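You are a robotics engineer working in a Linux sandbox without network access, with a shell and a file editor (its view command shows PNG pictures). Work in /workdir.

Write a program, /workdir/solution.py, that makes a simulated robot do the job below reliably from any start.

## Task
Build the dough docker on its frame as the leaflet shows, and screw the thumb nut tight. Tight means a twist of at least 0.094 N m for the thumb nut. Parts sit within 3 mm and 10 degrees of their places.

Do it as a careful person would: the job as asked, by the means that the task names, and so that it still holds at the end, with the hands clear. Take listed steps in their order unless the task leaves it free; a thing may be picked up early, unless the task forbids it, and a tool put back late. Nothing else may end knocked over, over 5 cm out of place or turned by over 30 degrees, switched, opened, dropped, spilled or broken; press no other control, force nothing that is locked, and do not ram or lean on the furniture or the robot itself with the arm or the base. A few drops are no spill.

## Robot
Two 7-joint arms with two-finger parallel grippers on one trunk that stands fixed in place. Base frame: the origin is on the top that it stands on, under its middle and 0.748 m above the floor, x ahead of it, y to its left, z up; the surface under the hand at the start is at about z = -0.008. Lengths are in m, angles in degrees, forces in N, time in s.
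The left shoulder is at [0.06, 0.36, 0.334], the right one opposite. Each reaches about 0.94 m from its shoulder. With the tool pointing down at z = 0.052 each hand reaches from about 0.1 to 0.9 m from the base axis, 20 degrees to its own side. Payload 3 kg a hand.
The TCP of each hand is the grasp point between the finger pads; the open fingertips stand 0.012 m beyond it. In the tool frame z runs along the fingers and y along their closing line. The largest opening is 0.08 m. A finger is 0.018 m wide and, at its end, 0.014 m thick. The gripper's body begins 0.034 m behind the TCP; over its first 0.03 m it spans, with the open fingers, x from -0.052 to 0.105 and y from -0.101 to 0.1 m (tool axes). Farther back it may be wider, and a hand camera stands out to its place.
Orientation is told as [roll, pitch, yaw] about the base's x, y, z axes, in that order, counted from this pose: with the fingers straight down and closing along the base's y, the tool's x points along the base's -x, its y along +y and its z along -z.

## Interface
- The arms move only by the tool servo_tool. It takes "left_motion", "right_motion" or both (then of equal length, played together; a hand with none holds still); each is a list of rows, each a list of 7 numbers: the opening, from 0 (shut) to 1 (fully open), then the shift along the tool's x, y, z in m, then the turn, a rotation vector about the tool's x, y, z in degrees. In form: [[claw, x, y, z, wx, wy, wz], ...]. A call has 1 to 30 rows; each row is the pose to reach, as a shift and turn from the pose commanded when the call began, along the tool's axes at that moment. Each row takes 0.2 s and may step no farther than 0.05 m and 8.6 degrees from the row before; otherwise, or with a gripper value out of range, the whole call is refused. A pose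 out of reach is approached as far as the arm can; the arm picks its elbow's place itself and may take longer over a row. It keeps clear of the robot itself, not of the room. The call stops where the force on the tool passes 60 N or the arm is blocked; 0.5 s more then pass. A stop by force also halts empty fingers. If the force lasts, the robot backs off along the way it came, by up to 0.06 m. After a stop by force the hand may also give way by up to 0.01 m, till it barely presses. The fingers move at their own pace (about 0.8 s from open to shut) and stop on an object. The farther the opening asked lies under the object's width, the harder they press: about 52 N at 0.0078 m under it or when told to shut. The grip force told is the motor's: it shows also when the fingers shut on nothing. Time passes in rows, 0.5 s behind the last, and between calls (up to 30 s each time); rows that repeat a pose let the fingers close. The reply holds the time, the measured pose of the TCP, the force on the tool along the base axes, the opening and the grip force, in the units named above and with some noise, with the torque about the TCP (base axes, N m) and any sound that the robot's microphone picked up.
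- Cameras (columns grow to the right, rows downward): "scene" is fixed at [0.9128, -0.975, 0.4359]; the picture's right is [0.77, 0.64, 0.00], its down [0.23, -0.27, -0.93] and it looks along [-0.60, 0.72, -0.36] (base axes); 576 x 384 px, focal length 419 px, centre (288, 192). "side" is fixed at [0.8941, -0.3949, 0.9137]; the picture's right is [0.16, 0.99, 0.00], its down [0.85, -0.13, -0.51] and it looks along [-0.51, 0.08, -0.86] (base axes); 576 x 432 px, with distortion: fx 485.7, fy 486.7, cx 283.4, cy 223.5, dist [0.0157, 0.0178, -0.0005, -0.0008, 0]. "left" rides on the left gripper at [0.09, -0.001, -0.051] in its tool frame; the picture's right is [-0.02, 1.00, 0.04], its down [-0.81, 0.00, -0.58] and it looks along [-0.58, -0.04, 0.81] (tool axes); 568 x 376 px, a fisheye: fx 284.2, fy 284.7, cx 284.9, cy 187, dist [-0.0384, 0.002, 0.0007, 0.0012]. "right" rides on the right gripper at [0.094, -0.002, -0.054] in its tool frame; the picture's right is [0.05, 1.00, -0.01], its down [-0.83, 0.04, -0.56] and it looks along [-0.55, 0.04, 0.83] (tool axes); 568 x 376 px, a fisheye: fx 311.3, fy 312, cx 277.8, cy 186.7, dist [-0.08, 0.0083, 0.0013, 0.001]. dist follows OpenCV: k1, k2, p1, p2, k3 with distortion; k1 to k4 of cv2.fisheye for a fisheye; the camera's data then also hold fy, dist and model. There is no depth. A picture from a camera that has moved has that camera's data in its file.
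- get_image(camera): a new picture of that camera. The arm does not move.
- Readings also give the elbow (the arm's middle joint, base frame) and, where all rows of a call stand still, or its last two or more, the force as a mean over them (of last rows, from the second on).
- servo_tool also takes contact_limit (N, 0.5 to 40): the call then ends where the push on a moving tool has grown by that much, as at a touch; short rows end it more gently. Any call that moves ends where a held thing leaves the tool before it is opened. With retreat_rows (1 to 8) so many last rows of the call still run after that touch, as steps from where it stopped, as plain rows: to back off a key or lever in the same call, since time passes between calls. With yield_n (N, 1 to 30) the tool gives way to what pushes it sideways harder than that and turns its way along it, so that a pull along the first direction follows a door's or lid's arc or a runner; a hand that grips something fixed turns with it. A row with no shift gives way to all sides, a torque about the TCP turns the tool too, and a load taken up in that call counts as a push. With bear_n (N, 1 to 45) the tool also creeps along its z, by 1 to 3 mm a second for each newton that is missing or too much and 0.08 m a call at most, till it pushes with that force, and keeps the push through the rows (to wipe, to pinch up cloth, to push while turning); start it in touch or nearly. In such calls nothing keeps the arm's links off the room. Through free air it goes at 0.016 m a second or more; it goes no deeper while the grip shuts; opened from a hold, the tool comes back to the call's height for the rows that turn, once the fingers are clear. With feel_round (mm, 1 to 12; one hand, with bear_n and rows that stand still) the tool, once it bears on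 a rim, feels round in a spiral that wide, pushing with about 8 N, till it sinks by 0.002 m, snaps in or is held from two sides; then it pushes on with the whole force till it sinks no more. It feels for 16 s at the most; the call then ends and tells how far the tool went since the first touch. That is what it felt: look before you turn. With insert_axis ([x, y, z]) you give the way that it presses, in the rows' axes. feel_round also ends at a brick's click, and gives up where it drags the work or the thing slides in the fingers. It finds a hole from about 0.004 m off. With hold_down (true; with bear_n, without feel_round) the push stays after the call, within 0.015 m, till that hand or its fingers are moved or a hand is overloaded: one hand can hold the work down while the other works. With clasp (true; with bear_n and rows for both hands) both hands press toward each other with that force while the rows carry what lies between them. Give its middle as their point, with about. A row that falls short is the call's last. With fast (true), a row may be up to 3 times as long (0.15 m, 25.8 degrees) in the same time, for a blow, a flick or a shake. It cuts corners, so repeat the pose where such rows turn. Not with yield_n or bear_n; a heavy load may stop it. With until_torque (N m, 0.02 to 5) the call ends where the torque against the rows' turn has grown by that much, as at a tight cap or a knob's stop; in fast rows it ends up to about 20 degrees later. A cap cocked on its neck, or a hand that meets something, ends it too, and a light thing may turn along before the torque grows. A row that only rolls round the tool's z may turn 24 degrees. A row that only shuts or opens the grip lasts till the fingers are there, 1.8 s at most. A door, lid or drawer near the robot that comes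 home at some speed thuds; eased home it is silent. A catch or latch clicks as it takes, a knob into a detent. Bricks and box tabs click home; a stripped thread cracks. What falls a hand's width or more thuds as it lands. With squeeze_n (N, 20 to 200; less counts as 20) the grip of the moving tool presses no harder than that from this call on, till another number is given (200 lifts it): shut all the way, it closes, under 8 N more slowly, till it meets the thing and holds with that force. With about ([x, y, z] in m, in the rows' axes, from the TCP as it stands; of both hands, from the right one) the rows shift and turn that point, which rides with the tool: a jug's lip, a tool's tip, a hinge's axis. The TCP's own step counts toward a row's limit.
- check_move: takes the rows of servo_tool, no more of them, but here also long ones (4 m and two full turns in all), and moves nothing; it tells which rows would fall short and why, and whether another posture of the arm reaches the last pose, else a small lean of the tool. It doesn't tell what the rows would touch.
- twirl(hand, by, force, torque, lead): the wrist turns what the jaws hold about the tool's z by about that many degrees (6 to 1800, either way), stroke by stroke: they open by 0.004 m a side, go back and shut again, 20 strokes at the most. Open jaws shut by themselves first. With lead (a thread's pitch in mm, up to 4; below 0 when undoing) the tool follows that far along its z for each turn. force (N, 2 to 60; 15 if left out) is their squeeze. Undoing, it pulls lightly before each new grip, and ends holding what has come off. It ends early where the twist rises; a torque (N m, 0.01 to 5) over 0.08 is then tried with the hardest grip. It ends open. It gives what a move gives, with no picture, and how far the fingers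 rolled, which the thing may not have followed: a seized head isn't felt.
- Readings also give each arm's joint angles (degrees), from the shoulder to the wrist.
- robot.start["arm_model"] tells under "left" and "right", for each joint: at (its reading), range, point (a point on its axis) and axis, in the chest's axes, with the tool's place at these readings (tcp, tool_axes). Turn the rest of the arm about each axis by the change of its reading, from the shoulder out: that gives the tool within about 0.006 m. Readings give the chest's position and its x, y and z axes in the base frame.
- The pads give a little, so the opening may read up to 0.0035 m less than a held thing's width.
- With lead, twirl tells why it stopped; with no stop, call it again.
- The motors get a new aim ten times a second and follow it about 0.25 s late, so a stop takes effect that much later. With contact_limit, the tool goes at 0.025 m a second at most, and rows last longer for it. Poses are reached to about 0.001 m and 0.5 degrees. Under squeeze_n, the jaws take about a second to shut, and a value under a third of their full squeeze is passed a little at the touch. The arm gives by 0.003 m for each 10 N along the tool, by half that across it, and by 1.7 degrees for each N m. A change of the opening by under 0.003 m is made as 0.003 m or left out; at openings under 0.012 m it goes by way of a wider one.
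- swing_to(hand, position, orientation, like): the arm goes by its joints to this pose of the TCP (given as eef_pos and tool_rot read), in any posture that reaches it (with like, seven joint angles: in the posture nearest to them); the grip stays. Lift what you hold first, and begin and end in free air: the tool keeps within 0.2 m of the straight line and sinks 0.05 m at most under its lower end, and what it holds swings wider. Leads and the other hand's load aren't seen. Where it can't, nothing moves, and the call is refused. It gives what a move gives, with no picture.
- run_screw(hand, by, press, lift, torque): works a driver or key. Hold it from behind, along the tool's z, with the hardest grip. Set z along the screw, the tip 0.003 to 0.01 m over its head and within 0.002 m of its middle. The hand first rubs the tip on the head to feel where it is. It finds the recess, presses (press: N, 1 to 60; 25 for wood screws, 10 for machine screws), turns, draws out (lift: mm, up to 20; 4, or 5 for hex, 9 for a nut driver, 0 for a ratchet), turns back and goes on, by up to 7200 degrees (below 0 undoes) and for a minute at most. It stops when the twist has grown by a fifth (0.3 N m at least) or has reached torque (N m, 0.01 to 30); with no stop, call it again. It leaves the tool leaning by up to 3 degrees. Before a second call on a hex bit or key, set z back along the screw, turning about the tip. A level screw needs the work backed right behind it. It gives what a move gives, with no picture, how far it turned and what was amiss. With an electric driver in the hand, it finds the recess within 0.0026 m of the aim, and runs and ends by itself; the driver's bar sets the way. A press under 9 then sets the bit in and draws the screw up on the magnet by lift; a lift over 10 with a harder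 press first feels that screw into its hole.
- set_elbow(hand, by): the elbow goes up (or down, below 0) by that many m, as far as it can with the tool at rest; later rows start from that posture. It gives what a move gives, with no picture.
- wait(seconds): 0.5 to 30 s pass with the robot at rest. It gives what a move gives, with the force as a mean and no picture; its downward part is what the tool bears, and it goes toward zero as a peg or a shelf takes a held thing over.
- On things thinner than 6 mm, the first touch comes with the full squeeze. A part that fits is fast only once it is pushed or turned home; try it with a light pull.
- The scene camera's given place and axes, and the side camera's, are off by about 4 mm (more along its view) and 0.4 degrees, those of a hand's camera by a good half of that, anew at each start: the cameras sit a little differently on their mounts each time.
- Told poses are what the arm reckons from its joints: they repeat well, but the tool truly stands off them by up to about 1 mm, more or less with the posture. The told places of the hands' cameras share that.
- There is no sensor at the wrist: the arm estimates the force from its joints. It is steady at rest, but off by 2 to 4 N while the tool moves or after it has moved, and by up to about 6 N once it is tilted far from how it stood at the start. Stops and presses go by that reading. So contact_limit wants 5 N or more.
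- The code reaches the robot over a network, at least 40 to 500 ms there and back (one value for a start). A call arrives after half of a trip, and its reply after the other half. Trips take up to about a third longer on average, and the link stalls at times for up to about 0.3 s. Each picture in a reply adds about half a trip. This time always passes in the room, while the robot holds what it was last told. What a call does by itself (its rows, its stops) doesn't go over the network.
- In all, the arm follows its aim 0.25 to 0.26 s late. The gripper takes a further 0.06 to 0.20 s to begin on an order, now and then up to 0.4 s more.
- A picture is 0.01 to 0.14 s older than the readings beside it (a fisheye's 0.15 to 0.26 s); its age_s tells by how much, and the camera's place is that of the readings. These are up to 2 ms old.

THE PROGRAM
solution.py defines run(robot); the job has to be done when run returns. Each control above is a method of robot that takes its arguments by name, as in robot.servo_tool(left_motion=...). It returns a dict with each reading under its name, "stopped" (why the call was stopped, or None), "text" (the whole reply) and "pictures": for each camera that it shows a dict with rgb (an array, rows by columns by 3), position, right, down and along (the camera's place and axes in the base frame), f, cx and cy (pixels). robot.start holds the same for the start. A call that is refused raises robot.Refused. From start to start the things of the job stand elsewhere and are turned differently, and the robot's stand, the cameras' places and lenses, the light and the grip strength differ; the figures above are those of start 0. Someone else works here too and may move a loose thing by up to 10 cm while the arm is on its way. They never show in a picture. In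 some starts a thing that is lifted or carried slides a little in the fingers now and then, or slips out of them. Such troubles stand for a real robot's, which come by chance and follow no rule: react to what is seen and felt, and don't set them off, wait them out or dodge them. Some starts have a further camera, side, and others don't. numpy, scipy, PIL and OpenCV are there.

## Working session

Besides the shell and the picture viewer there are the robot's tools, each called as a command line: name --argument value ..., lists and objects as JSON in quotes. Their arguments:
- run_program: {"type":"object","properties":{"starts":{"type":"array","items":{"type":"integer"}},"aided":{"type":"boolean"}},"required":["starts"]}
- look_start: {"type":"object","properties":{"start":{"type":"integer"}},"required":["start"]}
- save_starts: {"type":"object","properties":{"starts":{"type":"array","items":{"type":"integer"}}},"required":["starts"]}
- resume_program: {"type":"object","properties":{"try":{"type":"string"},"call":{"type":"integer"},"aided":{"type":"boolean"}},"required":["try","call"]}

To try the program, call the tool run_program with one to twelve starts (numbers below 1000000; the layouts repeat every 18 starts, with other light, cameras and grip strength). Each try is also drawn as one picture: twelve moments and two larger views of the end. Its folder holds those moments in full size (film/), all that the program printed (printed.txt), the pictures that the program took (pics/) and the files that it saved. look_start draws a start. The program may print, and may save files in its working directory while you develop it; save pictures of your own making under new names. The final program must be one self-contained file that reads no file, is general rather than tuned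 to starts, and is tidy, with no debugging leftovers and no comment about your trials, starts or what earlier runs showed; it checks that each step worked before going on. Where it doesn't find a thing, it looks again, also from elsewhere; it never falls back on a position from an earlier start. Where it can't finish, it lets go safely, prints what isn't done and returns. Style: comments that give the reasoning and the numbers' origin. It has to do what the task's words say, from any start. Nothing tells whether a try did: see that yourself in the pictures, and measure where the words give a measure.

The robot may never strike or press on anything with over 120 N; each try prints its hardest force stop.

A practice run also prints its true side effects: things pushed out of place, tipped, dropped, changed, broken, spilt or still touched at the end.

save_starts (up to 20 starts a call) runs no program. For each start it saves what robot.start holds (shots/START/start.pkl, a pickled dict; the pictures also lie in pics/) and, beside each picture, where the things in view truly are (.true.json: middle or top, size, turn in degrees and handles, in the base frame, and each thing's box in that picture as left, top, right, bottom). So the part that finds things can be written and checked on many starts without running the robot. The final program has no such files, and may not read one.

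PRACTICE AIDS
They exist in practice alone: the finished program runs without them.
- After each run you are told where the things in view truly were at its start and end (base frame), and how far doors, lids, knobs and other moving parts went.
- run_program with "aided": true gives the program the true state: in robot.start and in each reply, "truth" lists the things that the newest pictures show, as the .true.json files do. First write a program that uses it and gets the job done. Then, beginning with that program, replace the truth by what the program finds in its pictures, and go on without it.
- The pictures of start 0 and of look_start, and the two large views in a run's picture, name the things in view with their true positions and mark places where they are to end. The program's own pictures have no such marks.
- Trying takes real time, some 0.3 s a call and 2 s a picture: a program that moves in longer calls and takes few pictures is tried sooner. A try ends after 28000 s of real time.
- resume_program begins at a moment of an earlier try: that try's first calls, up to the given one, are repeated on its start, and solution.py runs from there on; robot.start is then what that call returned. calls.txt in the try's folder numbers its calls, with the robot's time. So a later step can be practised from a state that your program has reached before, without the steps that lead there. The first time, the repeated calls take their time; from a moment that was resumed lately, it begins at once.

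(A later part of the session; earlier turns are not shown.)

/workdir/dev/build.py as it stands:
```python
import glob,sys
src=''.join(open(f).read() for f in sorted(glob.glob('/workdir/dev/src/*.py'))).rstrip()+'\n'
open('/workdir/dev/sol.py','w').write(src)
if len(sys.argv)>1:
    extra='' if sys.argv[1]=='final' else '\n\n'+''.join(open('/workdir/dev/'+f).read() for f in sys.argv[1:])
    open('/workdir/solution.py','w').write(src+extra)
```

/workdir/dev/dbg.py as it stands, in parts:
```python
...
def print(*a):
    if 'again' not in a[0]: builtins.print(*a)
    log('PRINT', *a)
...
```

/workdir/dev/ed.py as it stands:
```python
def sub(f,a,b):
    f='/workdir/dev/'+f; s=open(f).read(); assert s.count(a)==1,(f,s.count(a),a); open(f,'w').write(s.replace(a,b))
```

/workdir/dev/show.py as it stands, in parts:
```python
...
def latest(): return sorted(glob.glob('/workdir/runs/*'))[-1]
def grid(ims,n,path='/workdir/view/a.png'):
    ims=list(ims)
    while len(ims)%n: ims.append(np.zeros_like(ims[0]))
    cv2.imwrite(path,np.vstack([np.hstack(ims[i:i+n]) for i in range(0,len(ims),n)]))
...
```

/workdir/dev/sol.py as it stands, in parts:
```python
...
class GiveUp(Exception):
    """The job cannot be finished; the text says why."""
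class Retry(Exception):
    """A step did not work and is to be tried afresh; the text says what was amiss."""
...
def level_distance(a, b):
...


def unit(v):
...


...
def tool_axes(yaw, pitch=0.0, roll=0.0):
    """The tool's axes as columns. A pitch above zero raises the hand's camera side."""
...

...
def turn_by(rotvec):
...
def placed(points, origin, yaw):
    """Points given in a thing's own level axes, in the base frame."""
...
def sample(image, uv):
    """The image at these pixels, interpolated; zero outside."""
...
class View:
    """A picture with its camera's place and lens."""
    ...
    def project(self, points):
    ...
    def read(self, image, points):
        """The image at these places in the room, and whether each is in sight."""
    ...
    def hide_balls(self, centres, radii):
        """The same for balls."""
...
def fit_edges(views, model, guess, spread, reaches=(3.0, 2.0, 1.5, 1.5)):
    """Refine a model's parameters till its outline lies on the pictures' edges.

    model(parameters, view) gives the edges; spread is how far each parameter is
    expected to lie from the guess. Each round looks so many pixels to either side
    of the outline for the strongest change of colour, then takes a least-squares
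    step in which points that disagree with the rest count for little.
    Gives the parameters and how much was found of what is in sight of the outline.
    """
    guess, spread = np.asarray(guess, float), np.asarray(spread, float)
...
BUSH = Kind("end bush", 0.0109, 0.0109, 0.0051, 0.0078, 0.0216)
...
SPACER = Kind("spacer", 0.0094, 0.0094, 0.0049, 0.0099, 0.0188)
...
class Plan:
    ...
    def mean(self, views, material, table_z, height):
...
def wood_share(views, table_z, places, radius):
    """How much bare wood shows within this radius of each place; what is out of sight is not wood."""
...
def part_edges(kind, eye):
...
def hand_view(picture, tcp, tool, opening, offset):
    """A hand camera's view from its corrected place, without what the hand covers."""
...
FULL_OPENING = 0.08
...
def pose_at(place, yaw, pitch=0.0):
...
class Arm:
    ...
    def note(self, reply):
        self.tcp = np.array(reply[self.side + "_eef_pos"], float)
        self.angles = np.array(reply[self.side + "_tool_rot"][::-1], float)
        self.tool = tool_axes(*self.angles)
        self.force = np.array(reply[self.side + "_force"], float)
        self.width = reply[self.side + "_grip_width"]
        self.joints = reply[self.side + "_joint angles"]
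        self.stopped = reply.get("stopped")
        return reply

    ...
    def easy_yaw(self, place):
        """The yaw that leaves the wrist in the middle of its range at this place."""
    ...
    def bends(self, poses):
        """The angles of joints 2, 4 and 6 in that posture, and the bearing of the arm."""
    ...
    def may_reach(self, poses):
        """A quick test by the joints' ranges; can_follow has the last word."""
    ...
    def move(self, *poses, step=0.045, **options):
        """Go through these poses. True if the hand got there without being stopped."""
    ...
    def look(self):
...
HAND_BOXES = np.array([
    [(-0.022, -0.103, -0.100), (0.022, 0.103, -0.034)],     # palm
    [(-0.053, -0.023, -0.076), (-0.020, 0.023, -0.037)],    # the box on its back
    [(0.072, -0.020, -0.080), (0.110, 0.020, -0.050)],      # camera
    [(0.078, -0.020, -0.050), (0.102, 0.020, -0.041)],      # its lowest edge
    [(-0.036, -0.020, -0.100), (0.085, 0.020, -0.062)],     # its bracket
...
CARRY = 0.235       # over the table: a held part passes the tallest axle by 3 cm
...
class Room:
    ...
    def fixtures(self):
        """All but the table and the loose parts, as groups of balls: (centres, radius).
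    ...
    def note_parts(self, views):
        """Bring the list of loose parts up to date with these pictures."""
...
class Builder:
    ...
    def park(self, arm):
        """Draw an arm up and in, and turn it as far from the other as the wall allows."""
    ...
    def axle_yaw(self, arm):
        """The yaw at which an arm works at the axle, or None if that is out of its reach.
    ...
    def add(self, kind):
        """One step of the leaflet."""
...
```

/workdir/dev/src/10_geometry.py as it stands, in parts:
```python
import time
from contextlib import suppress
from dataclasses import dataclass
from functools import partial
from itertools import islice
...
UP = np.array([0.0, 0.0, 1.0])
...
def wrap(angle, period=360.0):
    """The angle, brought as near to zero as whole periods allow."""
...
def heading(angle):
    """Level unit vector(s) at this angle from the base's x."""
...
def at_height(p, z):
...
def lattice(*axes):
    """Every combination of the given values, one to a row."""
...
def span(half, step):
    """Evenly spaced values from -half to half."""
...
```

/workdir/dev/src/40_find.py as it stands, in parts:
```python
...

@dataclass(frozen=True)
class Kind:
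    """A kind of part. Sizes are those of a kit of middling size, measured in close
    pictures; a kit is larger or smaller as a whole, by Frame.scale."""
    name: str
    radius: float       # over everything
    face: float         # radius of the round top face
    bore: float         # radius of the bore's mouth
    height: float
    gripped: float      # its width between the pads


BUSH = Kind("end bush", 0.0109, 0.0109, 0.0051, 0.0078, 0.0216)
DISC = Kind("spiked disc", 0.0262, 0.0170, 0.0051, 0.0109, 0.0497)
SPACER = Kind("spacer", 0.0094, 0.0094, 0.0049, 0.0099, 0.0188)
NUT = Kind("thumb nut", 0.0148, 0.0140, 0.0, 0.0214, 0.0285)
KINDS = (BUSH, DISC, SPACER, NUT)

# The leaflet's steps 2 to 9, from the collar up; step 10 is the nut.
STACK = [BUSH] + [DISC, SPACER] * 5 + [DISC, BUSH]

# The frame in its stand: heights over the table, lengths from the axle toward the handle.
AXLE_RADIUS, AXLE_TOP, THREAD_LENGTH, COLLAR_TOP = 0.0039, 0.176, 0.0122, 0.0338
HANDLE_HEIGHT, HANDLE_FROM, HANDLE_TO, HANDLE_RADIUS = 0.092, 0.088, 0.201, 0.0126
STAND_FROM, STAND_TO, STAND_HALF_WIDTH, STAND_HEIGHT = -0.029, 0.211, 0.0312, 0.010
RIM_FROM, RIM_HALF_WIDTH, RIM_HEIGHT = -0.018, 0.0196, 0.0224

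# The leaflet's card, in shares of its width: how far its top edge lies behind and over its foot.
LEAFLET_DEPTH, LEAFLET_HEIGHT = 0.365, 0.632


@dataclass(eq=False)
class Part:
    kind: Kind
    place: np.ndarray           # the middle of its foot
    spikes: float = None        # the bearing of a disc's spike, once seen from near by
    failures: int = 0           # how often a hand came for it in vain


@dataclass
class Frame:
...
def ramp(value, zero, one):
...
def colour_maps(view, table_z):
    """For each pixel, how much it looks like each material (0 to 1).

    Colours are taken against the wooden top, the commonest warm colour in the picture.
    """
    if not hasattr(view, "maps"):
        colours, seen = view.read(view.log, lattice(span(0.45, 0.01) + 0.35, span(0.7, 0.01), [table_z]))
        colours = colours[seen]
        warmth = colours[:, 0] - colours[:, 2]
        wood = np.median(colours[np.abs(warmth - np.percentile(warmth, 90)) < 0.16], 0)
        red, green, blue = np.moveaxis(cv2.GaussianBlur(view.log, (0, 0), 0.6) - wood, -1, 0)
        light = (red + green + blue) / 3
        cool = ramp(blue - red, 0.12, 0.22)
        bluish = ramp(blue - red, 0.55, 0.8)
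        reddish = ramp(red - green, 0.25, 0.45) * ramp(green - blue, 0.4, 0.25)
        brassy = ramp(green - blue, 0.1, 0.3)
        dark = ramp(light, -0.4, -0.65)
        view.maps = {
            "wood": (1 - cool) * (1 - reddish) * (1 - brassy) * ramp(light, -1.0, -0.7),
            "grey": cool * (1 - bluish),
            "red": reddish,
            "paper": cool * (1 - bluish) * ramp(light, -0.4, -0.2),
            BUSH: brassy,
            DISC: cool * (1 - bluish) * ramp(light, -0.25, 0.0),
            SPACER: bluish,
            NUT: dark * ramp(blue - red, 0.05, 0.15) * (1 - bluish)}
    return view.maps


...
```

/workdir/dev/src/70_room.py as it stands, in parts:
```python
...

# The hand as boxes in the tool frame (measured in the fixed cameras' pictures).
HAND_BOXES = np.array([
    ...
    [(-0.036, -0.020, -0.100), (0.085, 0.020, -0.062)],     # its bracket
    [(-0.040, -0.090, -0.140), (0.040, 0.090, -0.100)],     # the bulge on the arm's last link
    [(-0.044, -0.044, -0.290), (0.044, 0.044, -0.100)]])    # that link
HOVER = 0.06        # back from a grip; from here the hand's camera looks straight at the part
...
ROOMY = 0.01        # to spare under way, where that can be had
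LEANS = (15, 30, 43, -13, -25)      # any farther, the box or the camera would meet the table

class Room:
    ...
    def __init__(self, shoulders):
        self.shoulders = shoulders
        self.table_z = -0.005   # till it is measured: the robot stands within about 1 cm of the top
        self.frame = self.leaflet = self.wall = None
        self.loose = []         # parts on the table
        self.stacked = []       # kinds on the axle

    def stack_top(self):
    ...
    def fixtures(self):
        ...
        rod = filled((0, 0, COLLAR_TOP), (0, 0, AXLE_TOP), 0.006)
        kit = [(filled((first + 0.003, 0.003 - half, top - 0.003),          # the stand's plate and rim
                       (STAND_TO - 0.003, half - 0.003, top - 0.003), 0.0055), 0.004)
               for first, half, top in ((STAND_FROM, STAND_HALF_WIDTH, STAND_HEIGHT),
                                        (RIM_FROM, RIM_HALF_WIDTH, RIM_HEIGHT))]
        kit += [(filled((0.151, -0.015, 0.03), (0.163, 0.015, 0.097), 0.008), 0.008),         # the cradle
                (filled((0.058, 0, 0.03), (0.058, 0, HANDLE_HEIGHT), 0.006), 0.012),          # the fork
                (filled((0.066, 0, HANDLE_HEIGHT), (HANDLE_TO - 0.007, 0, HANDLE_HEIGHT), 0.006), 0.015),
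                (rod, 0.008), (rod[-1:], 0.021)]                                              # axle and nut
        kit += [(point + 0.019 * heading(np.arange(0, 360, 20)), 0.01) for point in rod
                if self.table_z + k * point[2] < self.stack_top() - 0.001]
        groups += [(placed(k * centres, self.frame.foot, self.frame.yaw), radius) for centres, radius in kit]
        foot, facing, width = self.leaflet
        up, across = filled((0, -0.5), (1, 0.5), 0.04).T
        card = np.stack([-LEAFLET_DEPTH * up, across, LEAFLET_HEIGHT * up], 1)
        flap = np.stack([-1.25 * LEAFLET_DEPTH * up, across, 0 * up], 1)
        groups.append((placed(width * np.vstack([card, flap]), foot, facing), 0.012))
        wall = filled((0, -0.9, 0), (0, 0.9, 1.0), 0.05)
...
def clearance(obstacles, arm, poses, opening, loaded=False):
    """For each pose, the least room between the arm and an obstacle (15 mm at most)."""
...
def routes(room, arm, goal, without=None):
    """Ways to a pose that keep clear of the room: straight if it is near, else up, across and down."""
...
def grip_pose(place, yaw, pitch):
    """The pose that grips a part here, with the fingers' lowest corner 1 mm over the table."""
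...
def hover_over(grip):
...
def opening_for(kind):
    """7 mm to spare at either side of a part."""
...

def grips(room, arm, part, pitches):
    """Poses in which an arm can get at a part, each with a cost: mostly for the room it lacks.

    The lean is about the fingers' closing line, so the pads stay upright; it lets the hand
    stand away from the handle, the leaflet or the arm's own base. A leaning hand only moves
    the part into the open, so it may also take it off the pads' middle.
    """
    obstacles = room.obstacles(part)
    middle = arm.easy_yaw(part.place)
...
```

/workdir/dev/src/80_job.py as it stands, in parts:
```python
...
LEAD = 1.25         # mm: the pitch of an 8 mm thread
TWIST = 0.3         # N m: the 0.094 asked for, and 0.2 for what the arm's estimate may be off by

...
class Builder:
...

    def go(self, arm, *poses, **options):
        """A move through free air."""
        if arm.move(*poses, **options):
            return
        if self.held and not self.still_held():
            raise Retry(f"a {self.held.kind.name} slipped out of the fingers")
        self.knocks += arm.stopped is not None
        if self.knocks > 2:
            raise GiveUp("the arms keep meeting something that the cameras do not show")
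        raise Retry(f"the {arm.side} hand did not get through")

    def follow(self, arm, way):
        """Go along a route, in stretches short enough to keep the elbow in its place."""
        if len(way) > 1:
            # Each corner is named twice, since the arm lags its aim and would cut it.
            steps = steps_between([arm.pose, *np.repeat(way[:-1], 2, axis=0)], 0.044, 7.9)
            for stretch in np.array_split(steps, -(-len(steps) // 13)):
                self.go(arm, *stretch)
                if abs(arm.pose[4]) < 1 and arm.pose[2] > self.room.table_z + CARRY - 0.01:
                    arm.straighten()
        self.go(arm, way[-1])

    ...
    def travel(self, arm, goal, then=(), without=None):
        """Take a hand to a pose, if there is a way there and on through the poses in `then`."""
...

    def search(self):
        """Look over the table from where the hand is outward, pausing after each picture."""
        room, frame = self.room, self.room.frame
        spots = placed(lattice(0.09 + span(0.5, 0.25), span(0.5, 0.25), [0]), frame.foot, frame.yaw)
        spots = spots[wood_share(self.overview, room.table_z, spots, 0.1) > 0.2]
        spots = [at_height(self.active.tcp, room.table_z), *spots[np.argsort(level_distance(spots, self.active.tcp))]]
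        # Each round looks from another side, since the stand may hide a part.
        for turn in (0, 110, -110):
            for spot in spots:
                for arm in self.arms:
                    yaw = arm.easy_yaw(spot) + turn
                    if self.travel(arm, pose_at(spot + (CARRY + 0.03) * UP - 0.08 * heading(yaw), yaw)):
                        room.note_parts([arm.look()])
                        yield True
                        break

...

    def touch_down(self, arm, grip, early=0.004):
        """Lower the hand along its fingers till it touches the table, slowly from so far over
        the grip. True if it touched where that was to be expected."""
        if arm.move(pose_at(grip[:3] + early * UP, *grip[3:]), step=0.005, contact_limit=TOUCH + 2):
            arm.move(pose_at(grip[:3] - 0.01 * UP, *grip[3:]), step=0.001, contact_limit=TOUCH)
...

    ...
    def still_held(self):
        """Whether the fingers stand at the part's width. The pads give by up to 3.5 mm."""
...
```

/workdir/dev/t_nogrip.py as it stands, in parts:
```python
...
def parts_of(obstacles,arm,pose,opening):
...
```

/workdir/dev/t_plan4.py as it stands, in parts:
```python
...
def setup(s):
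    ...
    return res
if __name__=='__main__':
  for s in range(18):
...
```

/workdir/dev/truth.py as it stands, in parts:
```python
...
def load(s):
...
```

```bash
cd /workdir/dev; cp -r src src_bak2; cat > e1.py <<'E'
from ed import sub
import re
sub('src/10_geometry.py','import time\nfrom contextlib import suppress\nfrom dataclasses import dataclass\n','import heapq\nimport time\nfrom contextlib import suppress\nfrom dataclasses import dataclass, field\n')
sub('src/40_find.py',"""    failures: int = 0           # how often a hand came for it in vain
""","""    failures: int = 0           # how often a hand set out for it in vain
    tried: list = field(default_factory=list)       # the grips that failed
""")
sub('src/40_find.py','''            "grey": cool * (1 - bluish),\n''','')
sub('src/40_find.py','''            "paper": cool * (1 - bluish) * ramp(light, -0.4, -0.2),\n''','')
f='src/70_room.py'
sub(f,"""        self.stacked = []       # kinds on the axle
""","""        self.stacked = []       # kinds on the axle; the nut counts once it is tight
        self.nut_on = False
""")
sub(f,"""                (rod, 0.008), (rod[-1:], 0.021)]                                              # axle and nut
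""","""                (rod, 0.008), (rod[-1:], 0.021 if self.nut_on else 0.01)]                     # the axle
""")
s=open(f).read(); s=s[:s.index('def grips(')]+'''@dataclass
class Grip:
    arm: Arm
    pose: np.ndarray
    opening: float


def grip_choices(room, arm, part, pitch):
    """Grips on a part with this lean, whether or not there is room for them, each with a cost.

    The lean is about the fingers' closing line, so the pads stay upright; it lets the hand
    stand away from the handle, the leaflet or the arm's own base. For more room still, the hand
    may stop short of the part's middle, or stand aside and sweep it in with one finger.
    """
    middle = arm.easy_yaw(part.place)
    if part.spikes is None:     # these include the yaws that fit best beside the stand
        yaws = middle + wrap(room.frame.yaw - middle, 15) + span(150, 15)
    else:
        # A pad holds a disc firmly by two of its twelve spikes. For shifting it one spike will
        # do, and a pad that leans far is too narrow down there for two.
        phases = (15,) if pitch == 0 else (0, 15) if abs(pitch) < 20 else (0,)
        yaws = np.hstack([middle + wrap(part.spikes + phase - middle, 30) + span(150, 30) for phase in phases])
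    shorts = (0.0, 0.003, 0.006) if pitch and part.kind is not DISC else (0.0,)
    asides = span((FULL_OPENING - opening_for(part.kind)) / 2, 0.01)
    for yaw, short, aside in lattice(yaws, shorts, asides):
        pose = grip_pose(part.place + short * np.sign(pitch) * heading(yaw) + aside * heading(yaw + 90), yaw, pitch)
        like_tried = sum(1 + 3 * (abs(yaw - old.pose[3]) < 25) for old in part.tried
                         if old.arm is arm and old.pose[4] == pitch)
        cost = (4 * like_tried + 500 * (short + abs(aside)) + 0.05 * abs(pitch)
                + 0.01 * abs(yaw - middle) + 0.015 * abs(yaw - arm.pose[3]))
        yield cost, Grip(arm, pose, opening_for(part.kind) + 2 * abs(aside))


def best_grips(room, part, choices):
    """Those of the choices for which there is room, the best first. What room a grip lacks
    adds to its cost, so it only has to be tested once it is the cheapest."""
    obstacles = room.obstacles(part)
    queue = sorted((cost, index, False, grip) for index, (cost, grip) in enumerate(choices))
    while queue:
        cost, index, tested, grip = heapq.heappop(queue)
        if tested:
            yield grip
            continue
        way_in = np.linspace(grip.pose, hover_over(grip.pose), 5)
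        if not grip.arm.may_reach(way_in).all() or clearance(obstacles, grip.arm, way_in[:1], grip.opening) < -0.001:
            continue
        spare = clearance(obstacles, grip.arm, way_in, grip.opening).min()
        if spare > -0.001:
            _, elbow, wrist = grip.arm.bends(way_in)[0].T
            strain = max(elbow.max() - 170, 0) + max(-15 - wrist.min(), 0)      # near the joints' stops
            heapq.heappush(queue, (cost + 2e5 * max(0.011 - spare, 0) ** 2 + 3 * strain, index, True, grip))


'''
open(f,'w').write(s)
E
python3 e1.py; python3 build.py; cat > t_plan5.py <<'E'
from t_plan4 import *
def opts(b,p):
    return best_grips(b.room,p,[(c+7*(pitch!=0 or b.axle_yaw(a) is None)+10*(a is not b.arms[0]),g) for a in b.arms for pitch in (0,*LEANS) for c,g in grip_choices(b.room,a,p,pitch)])
def tryout(b,p,homes):
    room=b.room
    for a,h in zip(b.arms,homes): a.pose=h
    i=-1
    for i,g in enumerate(islice(opts(b,p),25)):
        a=g.arm; a.opening=a.width=g.opening
        w=next(routes(room,a,hover_over(g.pose),p),None)
        if w is None: continue
        sp=clearance(room.obstacles(p),a,np.linspace(g.pose,hover_over(g.pose),5),g.opening).min()
        a.pose=hover_over(g.pose); a.opening=0; a.width=p.kind.gripped
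        w2=next(routes(room,a,pose_at(room.frame.tip+.06*UP,a.easy_yaw(room.frame.tip)) if a is b.arms[0] else pose_at(at_height(a.shoulder+[.4,0,0],.3),a.unwound),p),None)
        return dict(arm=b.arms.index(a),pitch=int(g.pose[4]),aside=round((g.opening-opening_for(p.kind))*500),spare=round(sp*1e3),i=i,exit=w2 is not None)
    return dict(none=i+1)
if __name__=='__main__':
  for s in range(int(sys.argv[1]),18,2):
    b=setup(s); t0=time.time()
    for a in b.arms: b.park(a)
    homes=[a.pose for a in b.arms]; out=[]
    for p in b.room.loose:
        r=tryout(b,p,homes)
        if 'none' in r or r['arm'] or r['aside'] or r['spare']<5 or r['i'] or not r['exit']: out.append(p.kind.name[-4:]+' '+' '.join('%s%s'%(k[:2],v) for k,v in r.items()))
    print(s,out,'%.0fs'%(time.time()-t0),flush=True)
E
(python3 t_plan5.py 0 > a0.txt & python3 t_plan5.py 1 > a1.txt; wait); cat a0.txt a1.txt
```

```text
Traceback (most recent call last):
  File "/workdir/dev/t_plan5.py", line 23, in <module>
    r=tryout(b,p,homes)
  File "/workdir/dev/t_plan5.py", line 10, in tryout
    w=next(routes(room,a,hover_over(g.pose),p),None)
  File "/workdir/dev/sol.py", line 1018, in routes
    up, down = (roomiest(ways_up(pose, room.table_z + height)) for pose in (arm.pose, goal))
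    ^^^^^^^^
  File "/workdir/dev/sol.py", line 1018, in <genexpr>
    up, down = (roomiest(ways_up(pose, room.table_z + height)) for pose in (arm.pose, goal))
                ~~~~~~~~^^^^^^^^^^^^^^^^^^^^^^^^^^^^^^^^^^^^^^
  File "/workdir/dev/sol.py", line 1001, in roomiest
    if (spare := margin(way)) >= ROOMY:
                 ~~~~~~^^^^^
  File "/workdir/dev/sol.py", line 982, in margin
    spare = clearance(obstacles, arm, poses, max(arm.width, arm.opening), arm.opening == 0)
  File "/workdir/dev/sol.py", line 959, in clearance
    boxes = np.concatenate([HAND_BOXES, fingers, fingers * [1, -1, 1]] + [load] * loaded)
                                                                         ~~~~~~~^~~~~~~~
TypeError: can't multiply sequence by non-int of type 'numpy.bool'
Traceback (most recent call last):
  File "/workdir/dev/t_plan5.py", line 23, in <module>
    r=tryout(b,p,homes)
  File "/workdir/dev/t_plan5.py", line 10, in tryout
    w=next(routes(room,a,hover_over(g.pose),p),None)
  File "/workdir/dev/sol.py", line 1018, in routes
    up, down = (roomiest(ways_up(pose, room.table_z + height)) for pose in (arm.pose, goal))
    ^^^^^^^^
  File "/workdir/dev/sol.py", line 1018, in <genexpr>
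    up, down = (roomiest(ways_up(pose, room.table_z + height)) for pose in (arm.pose, goal))
                ~~~~~~~~^^^^^^^^^^^^^^^^^^^^^^^^^^^^^^^^^^^^^^
  File "/workdir/dev/sol.py", line 1001, in roomiest
    if (spare := margin(way)) >= ROOMY:
                 ~~~~~~^^^^^
  File "/workdir/dev/sol.py", line 982, in margin
    spare = clearance(obstacles, arm, poses, max(arm.width, arm.opening), arm.opening == 0)
  File "/workdir/dev/sol.py", line 959, in clearance
    boxes = np.concatenate([HAND_BOXES, fingers, fingers * [1, -1, 1]] + [load] * loaded)
                                                                         ~~~~~~~^~~~~~~~
TypeError: can't multiply sequence by non-int of type 'numpy.bool'
```

```bash
cd /workdir/dev; python3 - <<'E'
from ed import sub
sub('src/70_room.py',"fingers * [1, -1, 1]] + [load] * loaded)","fingers * [1, -1, 1], load if loaded else load[:0]])")
E
python3 build.py; (python3 t_plan5.py 0 > a0.txt 2>&1 & python3 t_plan5.py 1 > a1.txt 2>&1; wait); tail -n 9 a0.txt a1.txt
```

```text
==> a0.txt <==
0 ['bush ar1 pi-13 as11 sp8 i0 exFalse'] 7s
2 [] 2s
4 [] 2s
6 ['acer ar1 pi0 as0 sp14 i0 exFalse', 'acer ar0 pi0 as12 sp12 i0 exTrue', 'disc ar1 pi0 as0 sp15 i0 exFalse', 'bush ar0 pi43 as0 sp4 i0 exTrue'] 4s
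8 ['acer ar1 pi43 as0 sp11 i0 exFalse', 'bush ar0 pi15 as22 sp2 i0 exTrue'] 7s
10 ['acer ar0 pi0 as12 sp10 i0 exTrue', 'disc ar0 pi0 as7 sp10 i0 exTrue', 'disc ar1 pi-13 as7 sp4 i0 exFalse'] 3s
12 ['bush ar1 pi0 as0 sp15 i0 exFalse', 'disc ar0 pi43 as7 sp7 i0 exTrue'] 3s
14 [] 3s
16 ['acer ar1 pi0 as0 sp12 i0 exFalse', 'disc ar1 pi0 as0 sp15 i0 exFalse'] 4s

==> a1.txt <==
1 [] 3s
3 ['bush ar1 pi0 as0 sp12 i0 exFalse'] 3s
5 ['acer ar1 pi-13 as0 sp9 i0 exFalse', 'disc ar1 pi0 as0 sp14 i0 exFalse'] 5s
7 [] 2s
9 [] 2s
11 [] 2s
13 ['bush ar0 pi0 as11 sp11 i0 exTrue', 'acer ar1 pi-25 as24 sp0 i0 exTrue'] 5s
15 ['disc ar1 pi0 as0 sp15 i0 exFalse', 'disc ar0 pi0 as7 sp8 i0 exTrue'] 3s
17 ['acer ar0 pi43 as24 sp2 i0 exTrue', 'bush ar0 pi-25 as11 sp8 i0 exTrue'] 7s
```

```bash
cd /workdir/dev; cat > t_tight.py <<'E'
from t_nogrip import *
for s,kind in [(13,SPACER),(8,BUSH),(17,SPACER)]:
    b=setup(s); room=b.room
    def best(p):
        ob=room.obstacles(p); res=[]
        for a in b.arms:
            for pitch in (0,*LEANS):
                for c,g in grip_choices(room,a,p,pitch):
                    w=np.linspace(g.pose,hover_over(g.pose),5)
                    if not a.may_reach(w).all() or clearance(ob,a,w[:1],g.opening)<-.006: continue
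                    c=clearance(ob,a,w,g.opening); res.append((c.min(),g,w[c.argmin()],c.argmin()))
                    if c.min()>.009: return None
        return ob,sorted(res,key=lambda e:-e[0])
    for p in room.loose:
        if p.kind is kind and (r:=best(p)):
            print(s,p.place,'in frame axes',(p.place-room.frame.foot)@turn_by(room.frame.yaw*UP),room.frame.scale)
            seen=set()
            for c,g,w,i in r[1]:
                key=(g.arm.side,w[4],round(w[3]/60))
                if key in seen: continue
                seen.add(key)
                print('   ',g.arm.side,'%.1f mm yaw %.0f pitch %d open %.0f step %d'%(c*1e3,w[3],w[4],g.opening*1e3,i),min(parts_of(r[0],g.arm,w,g.opening),key=lambda e:e[0])[1:],g.arm.bends(w[None])[0][0].round())
E
python3 t_tight.py; ls /workdir/shots/13/pics
```

```text
13 [ 0.234 -0.382 -0.001] in frame axes [ 0.099 -0.119  0.   ] 1.01187648456057
    left 0.0 mm yaw -133 pitch -25 open 80 step 0 ('box5', array([ 0.353, -0.369,  0.092]), np.float64(0.015)) [57. 85. 25.]
    right -2.1 mm yaw 137 pitch -25 open 80 step 0 ('box5', array([ 0.354, -0.393,  0.092]), np.float64(0.015)) [ 11. 178.  16.]
    right -3.4 mm yaw -58 pitch 30 open 80 step 0 ('box5', array([ 0.34 , -0.432,  0.097]), np.float64(0.008)) [ 12. 177.  18.]
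    right -3.5 mm yaw -88 pitch 43 open 56 step 0 ('box0', array([ 0.06 , -0.36 ,  0.059]), np.float64(0.075)) [ 22. 175.  21.]
    right -20.6 mm yaw 62 pitch 43 open 80 step 4 ('box5', array([ 0.35 , -0.279,  0.129]), np.float64(0.008)) [  7. 171.  43.]
8 [ 0.263  0.038 -0.003] in frame axes [0.223 0.005 0.   ] 0.9453681710213777
    left 2.2 mm yaw -156 pitch 15 open 80 step 0 ('box4', array([0.291, 0.067, 0.084]), np.float64(0.015)) [ 24. 152.   4.]
    left 2.0 mm yaw -111 pitch 15 open 80 step 0 ('box7', array([0.297, 0.038, 0.004]), np.float64(0.004)) [ 21. 152.  18.]
    left 1.4 mm yaw 9 pitch -13 open 80 step 0 ('box7', array([0.267, 0.075, 0.004]), np.float64(0.004)) [ 24. 155.  -2.]
    left 0.1 mm yaw -156 pitch 0 open 80 step 0 ('box0', array([0.291, 0.067, 0.084]), np.float64(0.015)) [ 23. 152.   5.]
    left -0.1 mm yaw -96 pitch 43 open 80 step 0 ('box3', array([0.291, 0.067, 0.084]), np.float64(0.015)) [ 34. 128.  58.]
    left -1.1 mm yaw 24 pitch 0 open 80 step 0 ('box1', array([0.291, 0.067, 0.084]), np.float64(0.015)) [ 23. 152.   5.]
    left -1.1 mm yaw -111 pitch 0 open 80 step 0 ('box7', array([0.297, 0.038, 0.004]), np.float64(0.004)) [ 21. 159.   1.]
    left -2.6 mm yaw -81 pitch 43 open 80 step 0 ('box3', array([0.291, 0.067, 0.084]), np.float64(0.015)) [ 34. 125.  62.]
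    left -2.6 mm yaw -96 pitch 30 open 80 step 0 ('box7', array([0.297, 0.038, 0.004]), np.float64(0.004)) [ 26. 141.  41.]
    left -4.1 mm yaw -81 pitch 30 open 80 step 0 ('box2', array([0.304, 0.077, 0.084]), np.float64(0.015)) [ 27. 136.  45.]
    left -5.8 mm yaw -81 pitch 15 open 80 step 0 ('box7', array([0.291, 0.045, 0.004]), np.float64(0.004)) [ 22. 148.  25.]
17 [ 0.427 -0.138 -0.006] in frame axes [0.016 0.043 0.   ] 1.0213776722090262
    left 3.3 mm yaw -129 pitch -25 open 80 step 0 ('box9', array([ 0.397, -0.133,  0.001]), np.float64(0.004)) [ 46. 106.  25.]
    right 2.2 mm yaw 51 pitch 43 open 80 step 0 ('box7', array([ 0.397, -0.133,  0.001]), np.float64(0.004)) [ 39. 115.  68.]
    right -0.9 mm yaw 51 pitch 30 open 56 step 0 ('box3', array([ 0.433, -0.199,  0.088]), np.float64(0.012)) [ 32. 126.  51.]
    left -1.7 mm yaw -129 pitch -13 open 33 step 0 ('box1', array([ 0.387, -0.161,  0.059]), np.float64(0.008)) [ 42. 111.  24.]
    left -1.9 mm yaw 36 pitch 43 open 80 step 0 ('box3', array([ 0.387, -0.161,  0.107]), np.float64(0.008)) [ 48. 107.  39.]
    right -2.8 mm yaw 216 pitch -25 open 33 step 0 ('box7', array([ 0.441, -0.168,  0.001]), np.float64(0.004)) [ 30. 129.  46.]
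    right -5.1 mm yaw 21 pitch 30 open 80 step 0 ('box9', array([ 0.436, -0.164,  0.001]), np.float64(0.004)) [ 33. 125.  52.]
    left -5.1 mm yaw 21 pitch 30 open 80 step 0 ('box9', array([ 0.436, -0.164,  0.001]), np.float64(0.004)) [ 46. 104.  45.]
    right -5.2 mm yaw 21 pitch 43 open 80 step 0 ('box9', array([ 0.436, -0.164,  0.001]), np.float64(0.004)) [ 40. 113.  70.]
    left -5.2 mm yaw 21 pitch 43 open 80 step 0 ('box9', array([ 0.436, -0.164,  0.001]), np.float64(0.004)) [51. 97. 57.]
    right -5.5 mm yaw 201 pitch -25 open 80 step 0 ('box7', array([ 0.436, -0.164,  0.001]), np.float64(0.004)) [ 31. 129.  45.]
    left -5.5 mm yaw -159 pitch -25 open 80 step 0 ('box7', array([ 0.436, -0.164,  0.001]), np.float64(0.004)) [ 44. 106.  41.]
000_left.json
000_left.png
000_left.true.json
000_right.json
000_right.png
000_right.true.json
000_scene.json
000_scene.png
000_scene.true.json
000_side.json
000_side.png
000_side.true.json
```

```bash
cd /workdir/dev; cat > v1.py <<'E'
from sol import *; from truth import *
tiles=[]
c=[]
for s in range(38):
    try: d,th=load(s)
    except Exception: continue
    for cam in ('scene','side'):
        if cam not in d['pictures']: continue
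        v=View(d['pictures'][cam])
        for side in ('left','right'):
            p=np.array(d[side+'_eef_pos'])+[0,0,.12]; uv=v.project(p); r=v.position-p
            if 80<uv[0]<500 and 60<uv[1]<330: c.append((side,np.linalg.norm(r)/abs(unit(r)[0]),s,cam))
for side in ('left','right'):
    row=[]
    for _,q,s,cam in sorted([e for e in c if e[0]==side])[:3]:
        d,th=load(s); pic=d['pictures'][cam]; v=View(pic); tcp=np.array(d[side+'_eef_pos']); R=tool_axes(*d[side+'_tool_rot'][::-1])
        uv=v.project(tcp+[0,0,.13]); h=.19*v.focal[0]/np.linalg.norm(v.position-tcp); k=200/h
        M=np.array([[k,0,200-k*uv[0]],[0,k,200-k*uv[1]]]); im=cv2.warpAffine(np.asarray(pic['rgb'],np.uint8),M,(400,400),flags=cv2.INTER_CUBIC)
        for box in HAND_BOXES[[5]]:
            C=lattice(*box.T); U=(v.project(tcp+C@R.T)-uv)*k+200
            for i in range(8):
                for j in range(i):
                    if (C[i]!=C[j]).sum()==1: cv2.line(im,tuple(U[i].astype(int)),tuple(U[j].astype(int)),(255,0,0) if min(C[i,1],C[j,1])>0 else (0,200,0),1)
        cv2.putText(im,f'{side} {s} {cam}',(5,15),0,.5,(255,255,0)); row.append(im)
    tiles.append(np.hstack(row))
cv2.imwrite('/workdir/view/a.png',np.vstack(tiles)[...,::-1])
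E
python3 v1.py
```

```text
(no output)
```

View /workdir/view/a.png

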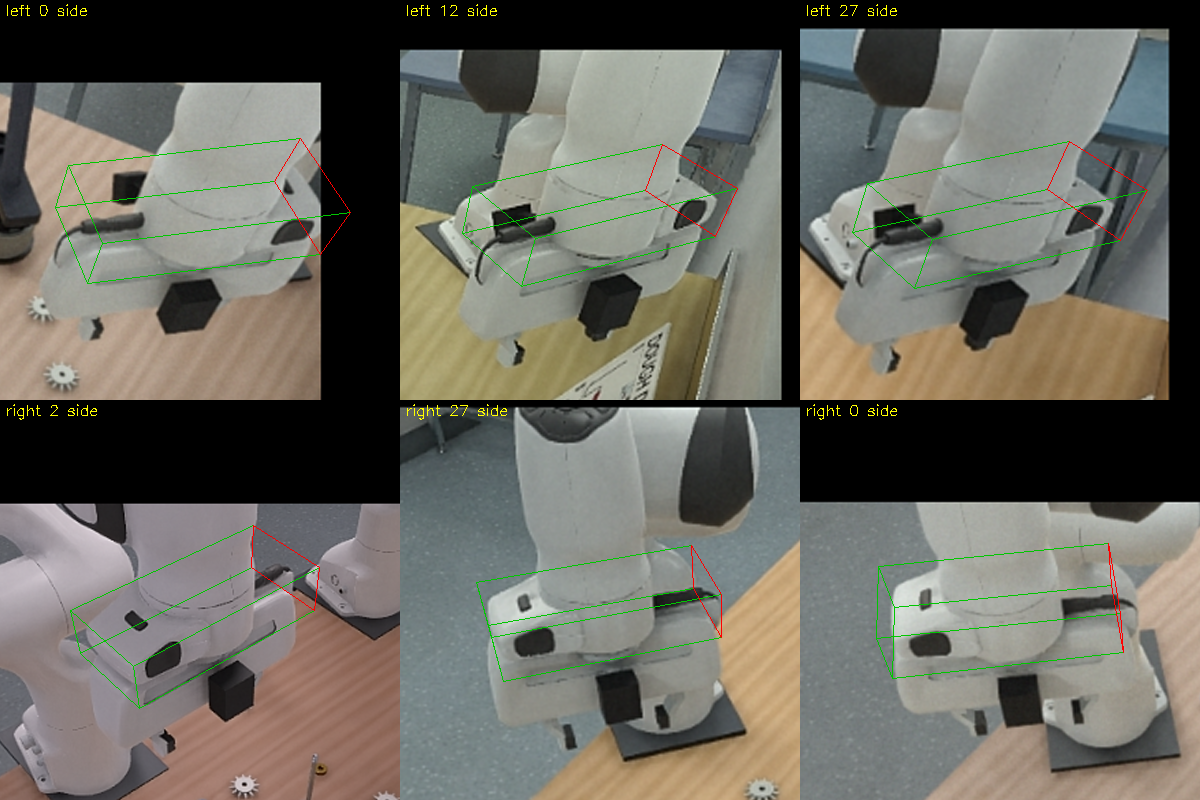

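```bash
cd /workdir/dev; python3 - <<'E'
from ed import sub
f='src/70_room.py'
sub(f,"# The hand as boxes in the tool frame (measured in the fixed cameras' pictures).","# The right hand as boxes in the tool frame (measured in the fixed cameras' pictures); the left is its mirror.")
sub(f,"""    [(-0.040, -0.090, -0.140), (0.040, 0.090, -0.100)],     # the bulge on the arm's last link
""","""    [(-0.034, -0.090, -0.140), (0.034, 0.000, -0.100)],     # the bulge on the arm's last link
    [(-0.012, 0.000, -0.130), (0.012, 0.103, -0.100)],      # the plug opposite
""")
sub(f,"np.concatenate([HAND_BOXES, fingers, fingers * [1, -1, 1], load if loaded else load[:0]])","np.vstack([HAND_BOXES * [1, arm.sense, 1], fingers, fingers * [1, -1, 1], load[:int(loaded)]])")
sub(f,"LEANS = (15, 30, 43, -13, -25)      # any farther, the box or the camera would meet the table","LEANS = (-25, -19, -13, -7, 0, 8, 15, 22, 29, 36, 43)       # any farther, camera or box would meet the table")
sub('t_nogrip.py',"np.concatenate([HAND_BOXES,","np.concatenate([HAND_BOXES*[1,arm.sense,1],")
for g in ('t_tight.py','t_plan5.py'): sub(g,"(0,*LEANS)","LEANS")
sub('t_tight.py',"if key in seen: continue","if key in seen or len(seen)>4: continue")
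E
python3 build.py; python3 t_tight.py
```

```text
13 [ 0.234 -0.382 -0.001] in frame axes [ 0.099 -0.119  0.   ] 1.01187648456057
    left 5.7 mm yaw 2 pitch 22 open 33 step 0 ('ball5', array([ 0.35 , -0.279,  0.177]), np.float64(0.01)) [72. 51. 64.]
    right 5.1 mm yaw 2 pitch 22 open 80 step 0 ('ball10', array([ 0.35 , -0.279,  0.177]), np.float64(0.01)) [ 10. 177.  15.]
    left 2.9 mm yaw -133 pitch -25 open 80 step 0 ('box10', array([ 0.154, -0.339,  0.004]), np.float64(0.011)) [57. 85. 25.]
    right 0.3 mm yaw 137 pitch -25 open 80 step 0 ('box5', array([ 0.353, -0.387,  0.092]), np.float64(0.015)) [ 11. 177.  16.]
    right -0.8 mm yaw -43 pitch 29 open 80 step 1 ('box0', array([ 0.353, -0.369,  0.092]), np.float64(0.015)) [  7. 176.  25.]
8 [ 0.263  0.038 -0.003] in frame axes [0.223 0.005 0.   ] 0.9453681710213777
    left 2.9 mm yaw -111 pitch 8 open 80 step 0 ('box4', array([0.291, 0.067, 0.084]), np.float64(0.015)) [ 20. 155.  10.]
    left 2.4 mm yaw 9 pitch -7 open 80 step 0 ('box8', array([0.267, 0.075, 0.004]), np.float64(0.004)) [ 23. 154.   1.]
    left 2.3 mm yaw -171 pitch 8 open 80 step 0 ('box10', array([0.267, 0.075, 0.004]), np.float64(0.004)) [ 23. 154.   0.]
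    left 2.2 mm yaw -156 pitch 15 open 80 step 0 ('box4', array([0.291, 0.067, 0.084]), np.float64(0.015)) [ 24. 152.   4.]
    left 2.0 mm yaw -111 pitch 15 open 80 step 0 ('box8', array([0.297, 0.038, 0.004]), np.float64(0.004)) [ 21. 152.  18.]
17 [ 0.427 -0.138 -0.006] in frame axes [0.016 0.043 0.   ] 1.0213776722090262
    left 3.7 mm yaw -129 pitch -19 open 33 step 0 ('box1', array([ 0.387, -0.161,  0.065]), np.float64(0.008)) [ 43. 112.  23.]
    left 3.3 mm yaw -129 pitch -25 open 80 step 0 ('box10', array([ 0.397, -0.133,  0.001]), np.float64(0.004)) [ 46. 106.  25.]
    right 2.2 mm yaw 51 pitch 43 open 80 step 0 ('box8', array([ 0.397, -0.133,  0.001]), np.float64(0.004)) [ 39. 115.  68.]
    right 0.2 mm yaw 51 pitch 36 open 56 step 0 ('box3', array([ 0.387, -0.161,  0.095]), np.float64(0.008)) [ 35. 121.  59.]
    left -0.9 mm yaw -114 pitch -7 open 56 step 0 ('box1', array([ 0.433, -0.199,  0.053]), np.float64(0.012)) [ 43. 110.  25.]
```

```bash
cd /workdir/dev; cat > e2.py <<'E'
from ed import sub
f='src/80_job.py'
s=open(f).read()
def between(a,b,new):
    global s
    i=s.index(a); j=s.index(b,i) if b else len(s); s=s[:i]+new+s[j:]
s=s.replace("        self.nut_on = False\n","")
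s=s.replace('''TWIST = 0.3 ''','''TWIST = 0.3 ''')
s=s.replace('''

@dataclass
class Hold:''','''# A bore's chamfer takes the axle from 2 mm off. These aims, in turn, cover twice that.
AIMS = np.vstack([np.zeros(3), 0.0022 * heading(np.array([0, 180, 60, 240, 120, 300]))])


@dataclass
class Hold:''')
between('    def go(','    def follow(','''    def go(self, arm, *poses, **options):
        """A move through free air."""
        if arm.move(*poses, **options):
            return
        if self.held and not self.still_held():
            raise Retry(f"the {self.held.kind.name} slipped out of the fingers")
        self.knocks += arm.stopped is not None and "contact_limit" not in options
        if self.knocks > 2:
            raise GiveUp("the arms keep meeting something that the cameras do not show")
        raise Retry(f"the {arm.side} hand did not get through")

''')
between('    def search(','    def touch_down(','''    def lookouts(self):
        """Spots to look at, from the last hand outward, with the hand's turn for each.
        Every round looks from another side, since the stand may hide a part."""
        room, frame = self.room, self.room.frame
        here = at_height(self.active.tcp, room.table_z)
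        spots = placed(lattice(0.09 + span(0.5, 0.25), span(0.5, 0.25), [0]), frame.foot, frame.yaw)
        spots = spots[wood_share(self.overview, room.table_z, spots, 0.1) > 0.2]
        for turn in (0, 110, -110):
            for spot in [here, *spots[np.argsort(level_distance(spots, here))]]:
                yield spot, turn

    def look_at(self, spot, turn):
        for arm in self.arms:
            yaw = arm.easy_yaw(spot) + turn
            if self.travel(arm, pose_at(spot + (CARRY + 0.03) * UP - 0.08 * heading(yaw), yaw)):
                self.room.note_parts([arm.look()])
                return

    # Picking up and setting down

    def reach(self, part):
        """Bring a hand over a part, and give the grip that it is to take."""
        def handicap(arm, pitch):
            """It costs to set the part down again, to change arms and to use the far one."""
            detour = pitch != 0 or self.axle_yaw(arm) is None
            return 7 * detour + 6 * (arm is not self.active) + 4 * (arm is not self.arms[0])

        choices = [(cost + handicap(arm, pitch), grip) for arm in self.arms for pitch in LEANS
                   for cost, grip in grip_choices(self.room, arm, part, pitch)]
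        for grip in islice(best_grips(self.room, part, choices), 40):
            grip.arm.opening = grip.opening
            if self.travel(grip.arm, hover_over(grip.pose), [grip.pose], part):
                return grip
            part.tried.append(grip)
        raise Retry(f"no hand can get at the {part.kind.name}")

''')
open(f,'w').write(s)
E
echo
```

```text
(no output)
```

```bash
cd /workdir/dev; cat > t_sight.py <<'E'
from t_plan5 import *
def synth(b,a,pose):
    pic=dict(b.robot.start['pictures'][a.side]); st=b.robot.start; t0=np.array(st[a.side+'_eef_pos']); R0=tool_axes(*st[a.side+'_tool_rot'][::-1]); R=tool_axes(*pose[3:])
    pic['position']=pose[:3]+R@((np.array(pic['position'])-t0)@R0)
    for k in ('right','down','along'): pic[k]=R@(np.array(pic[k])@R0)
    return hand_view(pic,pose[:3],R,.04,np.zeros(3))
if __name__=='__main__':
  for s in range(int(sys.argv[1]),18,2):
    b=setup(s); out=[]
    for p in b.room.loose:
        r=[]
        for g in islice(opts(b,p),1):
            v=synth(b,g.arm,hover_over(g.pose))
            for c,rad in b.room.fixtures(): v.hide_balls(c,rad)
            e=p.place+part_edges(p.kind,v.position-p.place); r.append(round(float(sample(v.valid,v.project(e[:,0])).mean()),2))
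        if not r or min(r)<.9: out.append((p.kind.name[-4:],r,g.pose[3:].round()))
    if out: print(s,out,flush=True)
E
(python3 t_sight.py 0 > a0.txt 2>&1 & python3 t_sight.py 1 > a1.txt 2>&1; wait); tail -n 9 a0.txt a1.txt
```

```text
==> a0.txt <==

==> a1.txt <==
17 [('acer', [0.72], array([-129.,  -19.]))]
```

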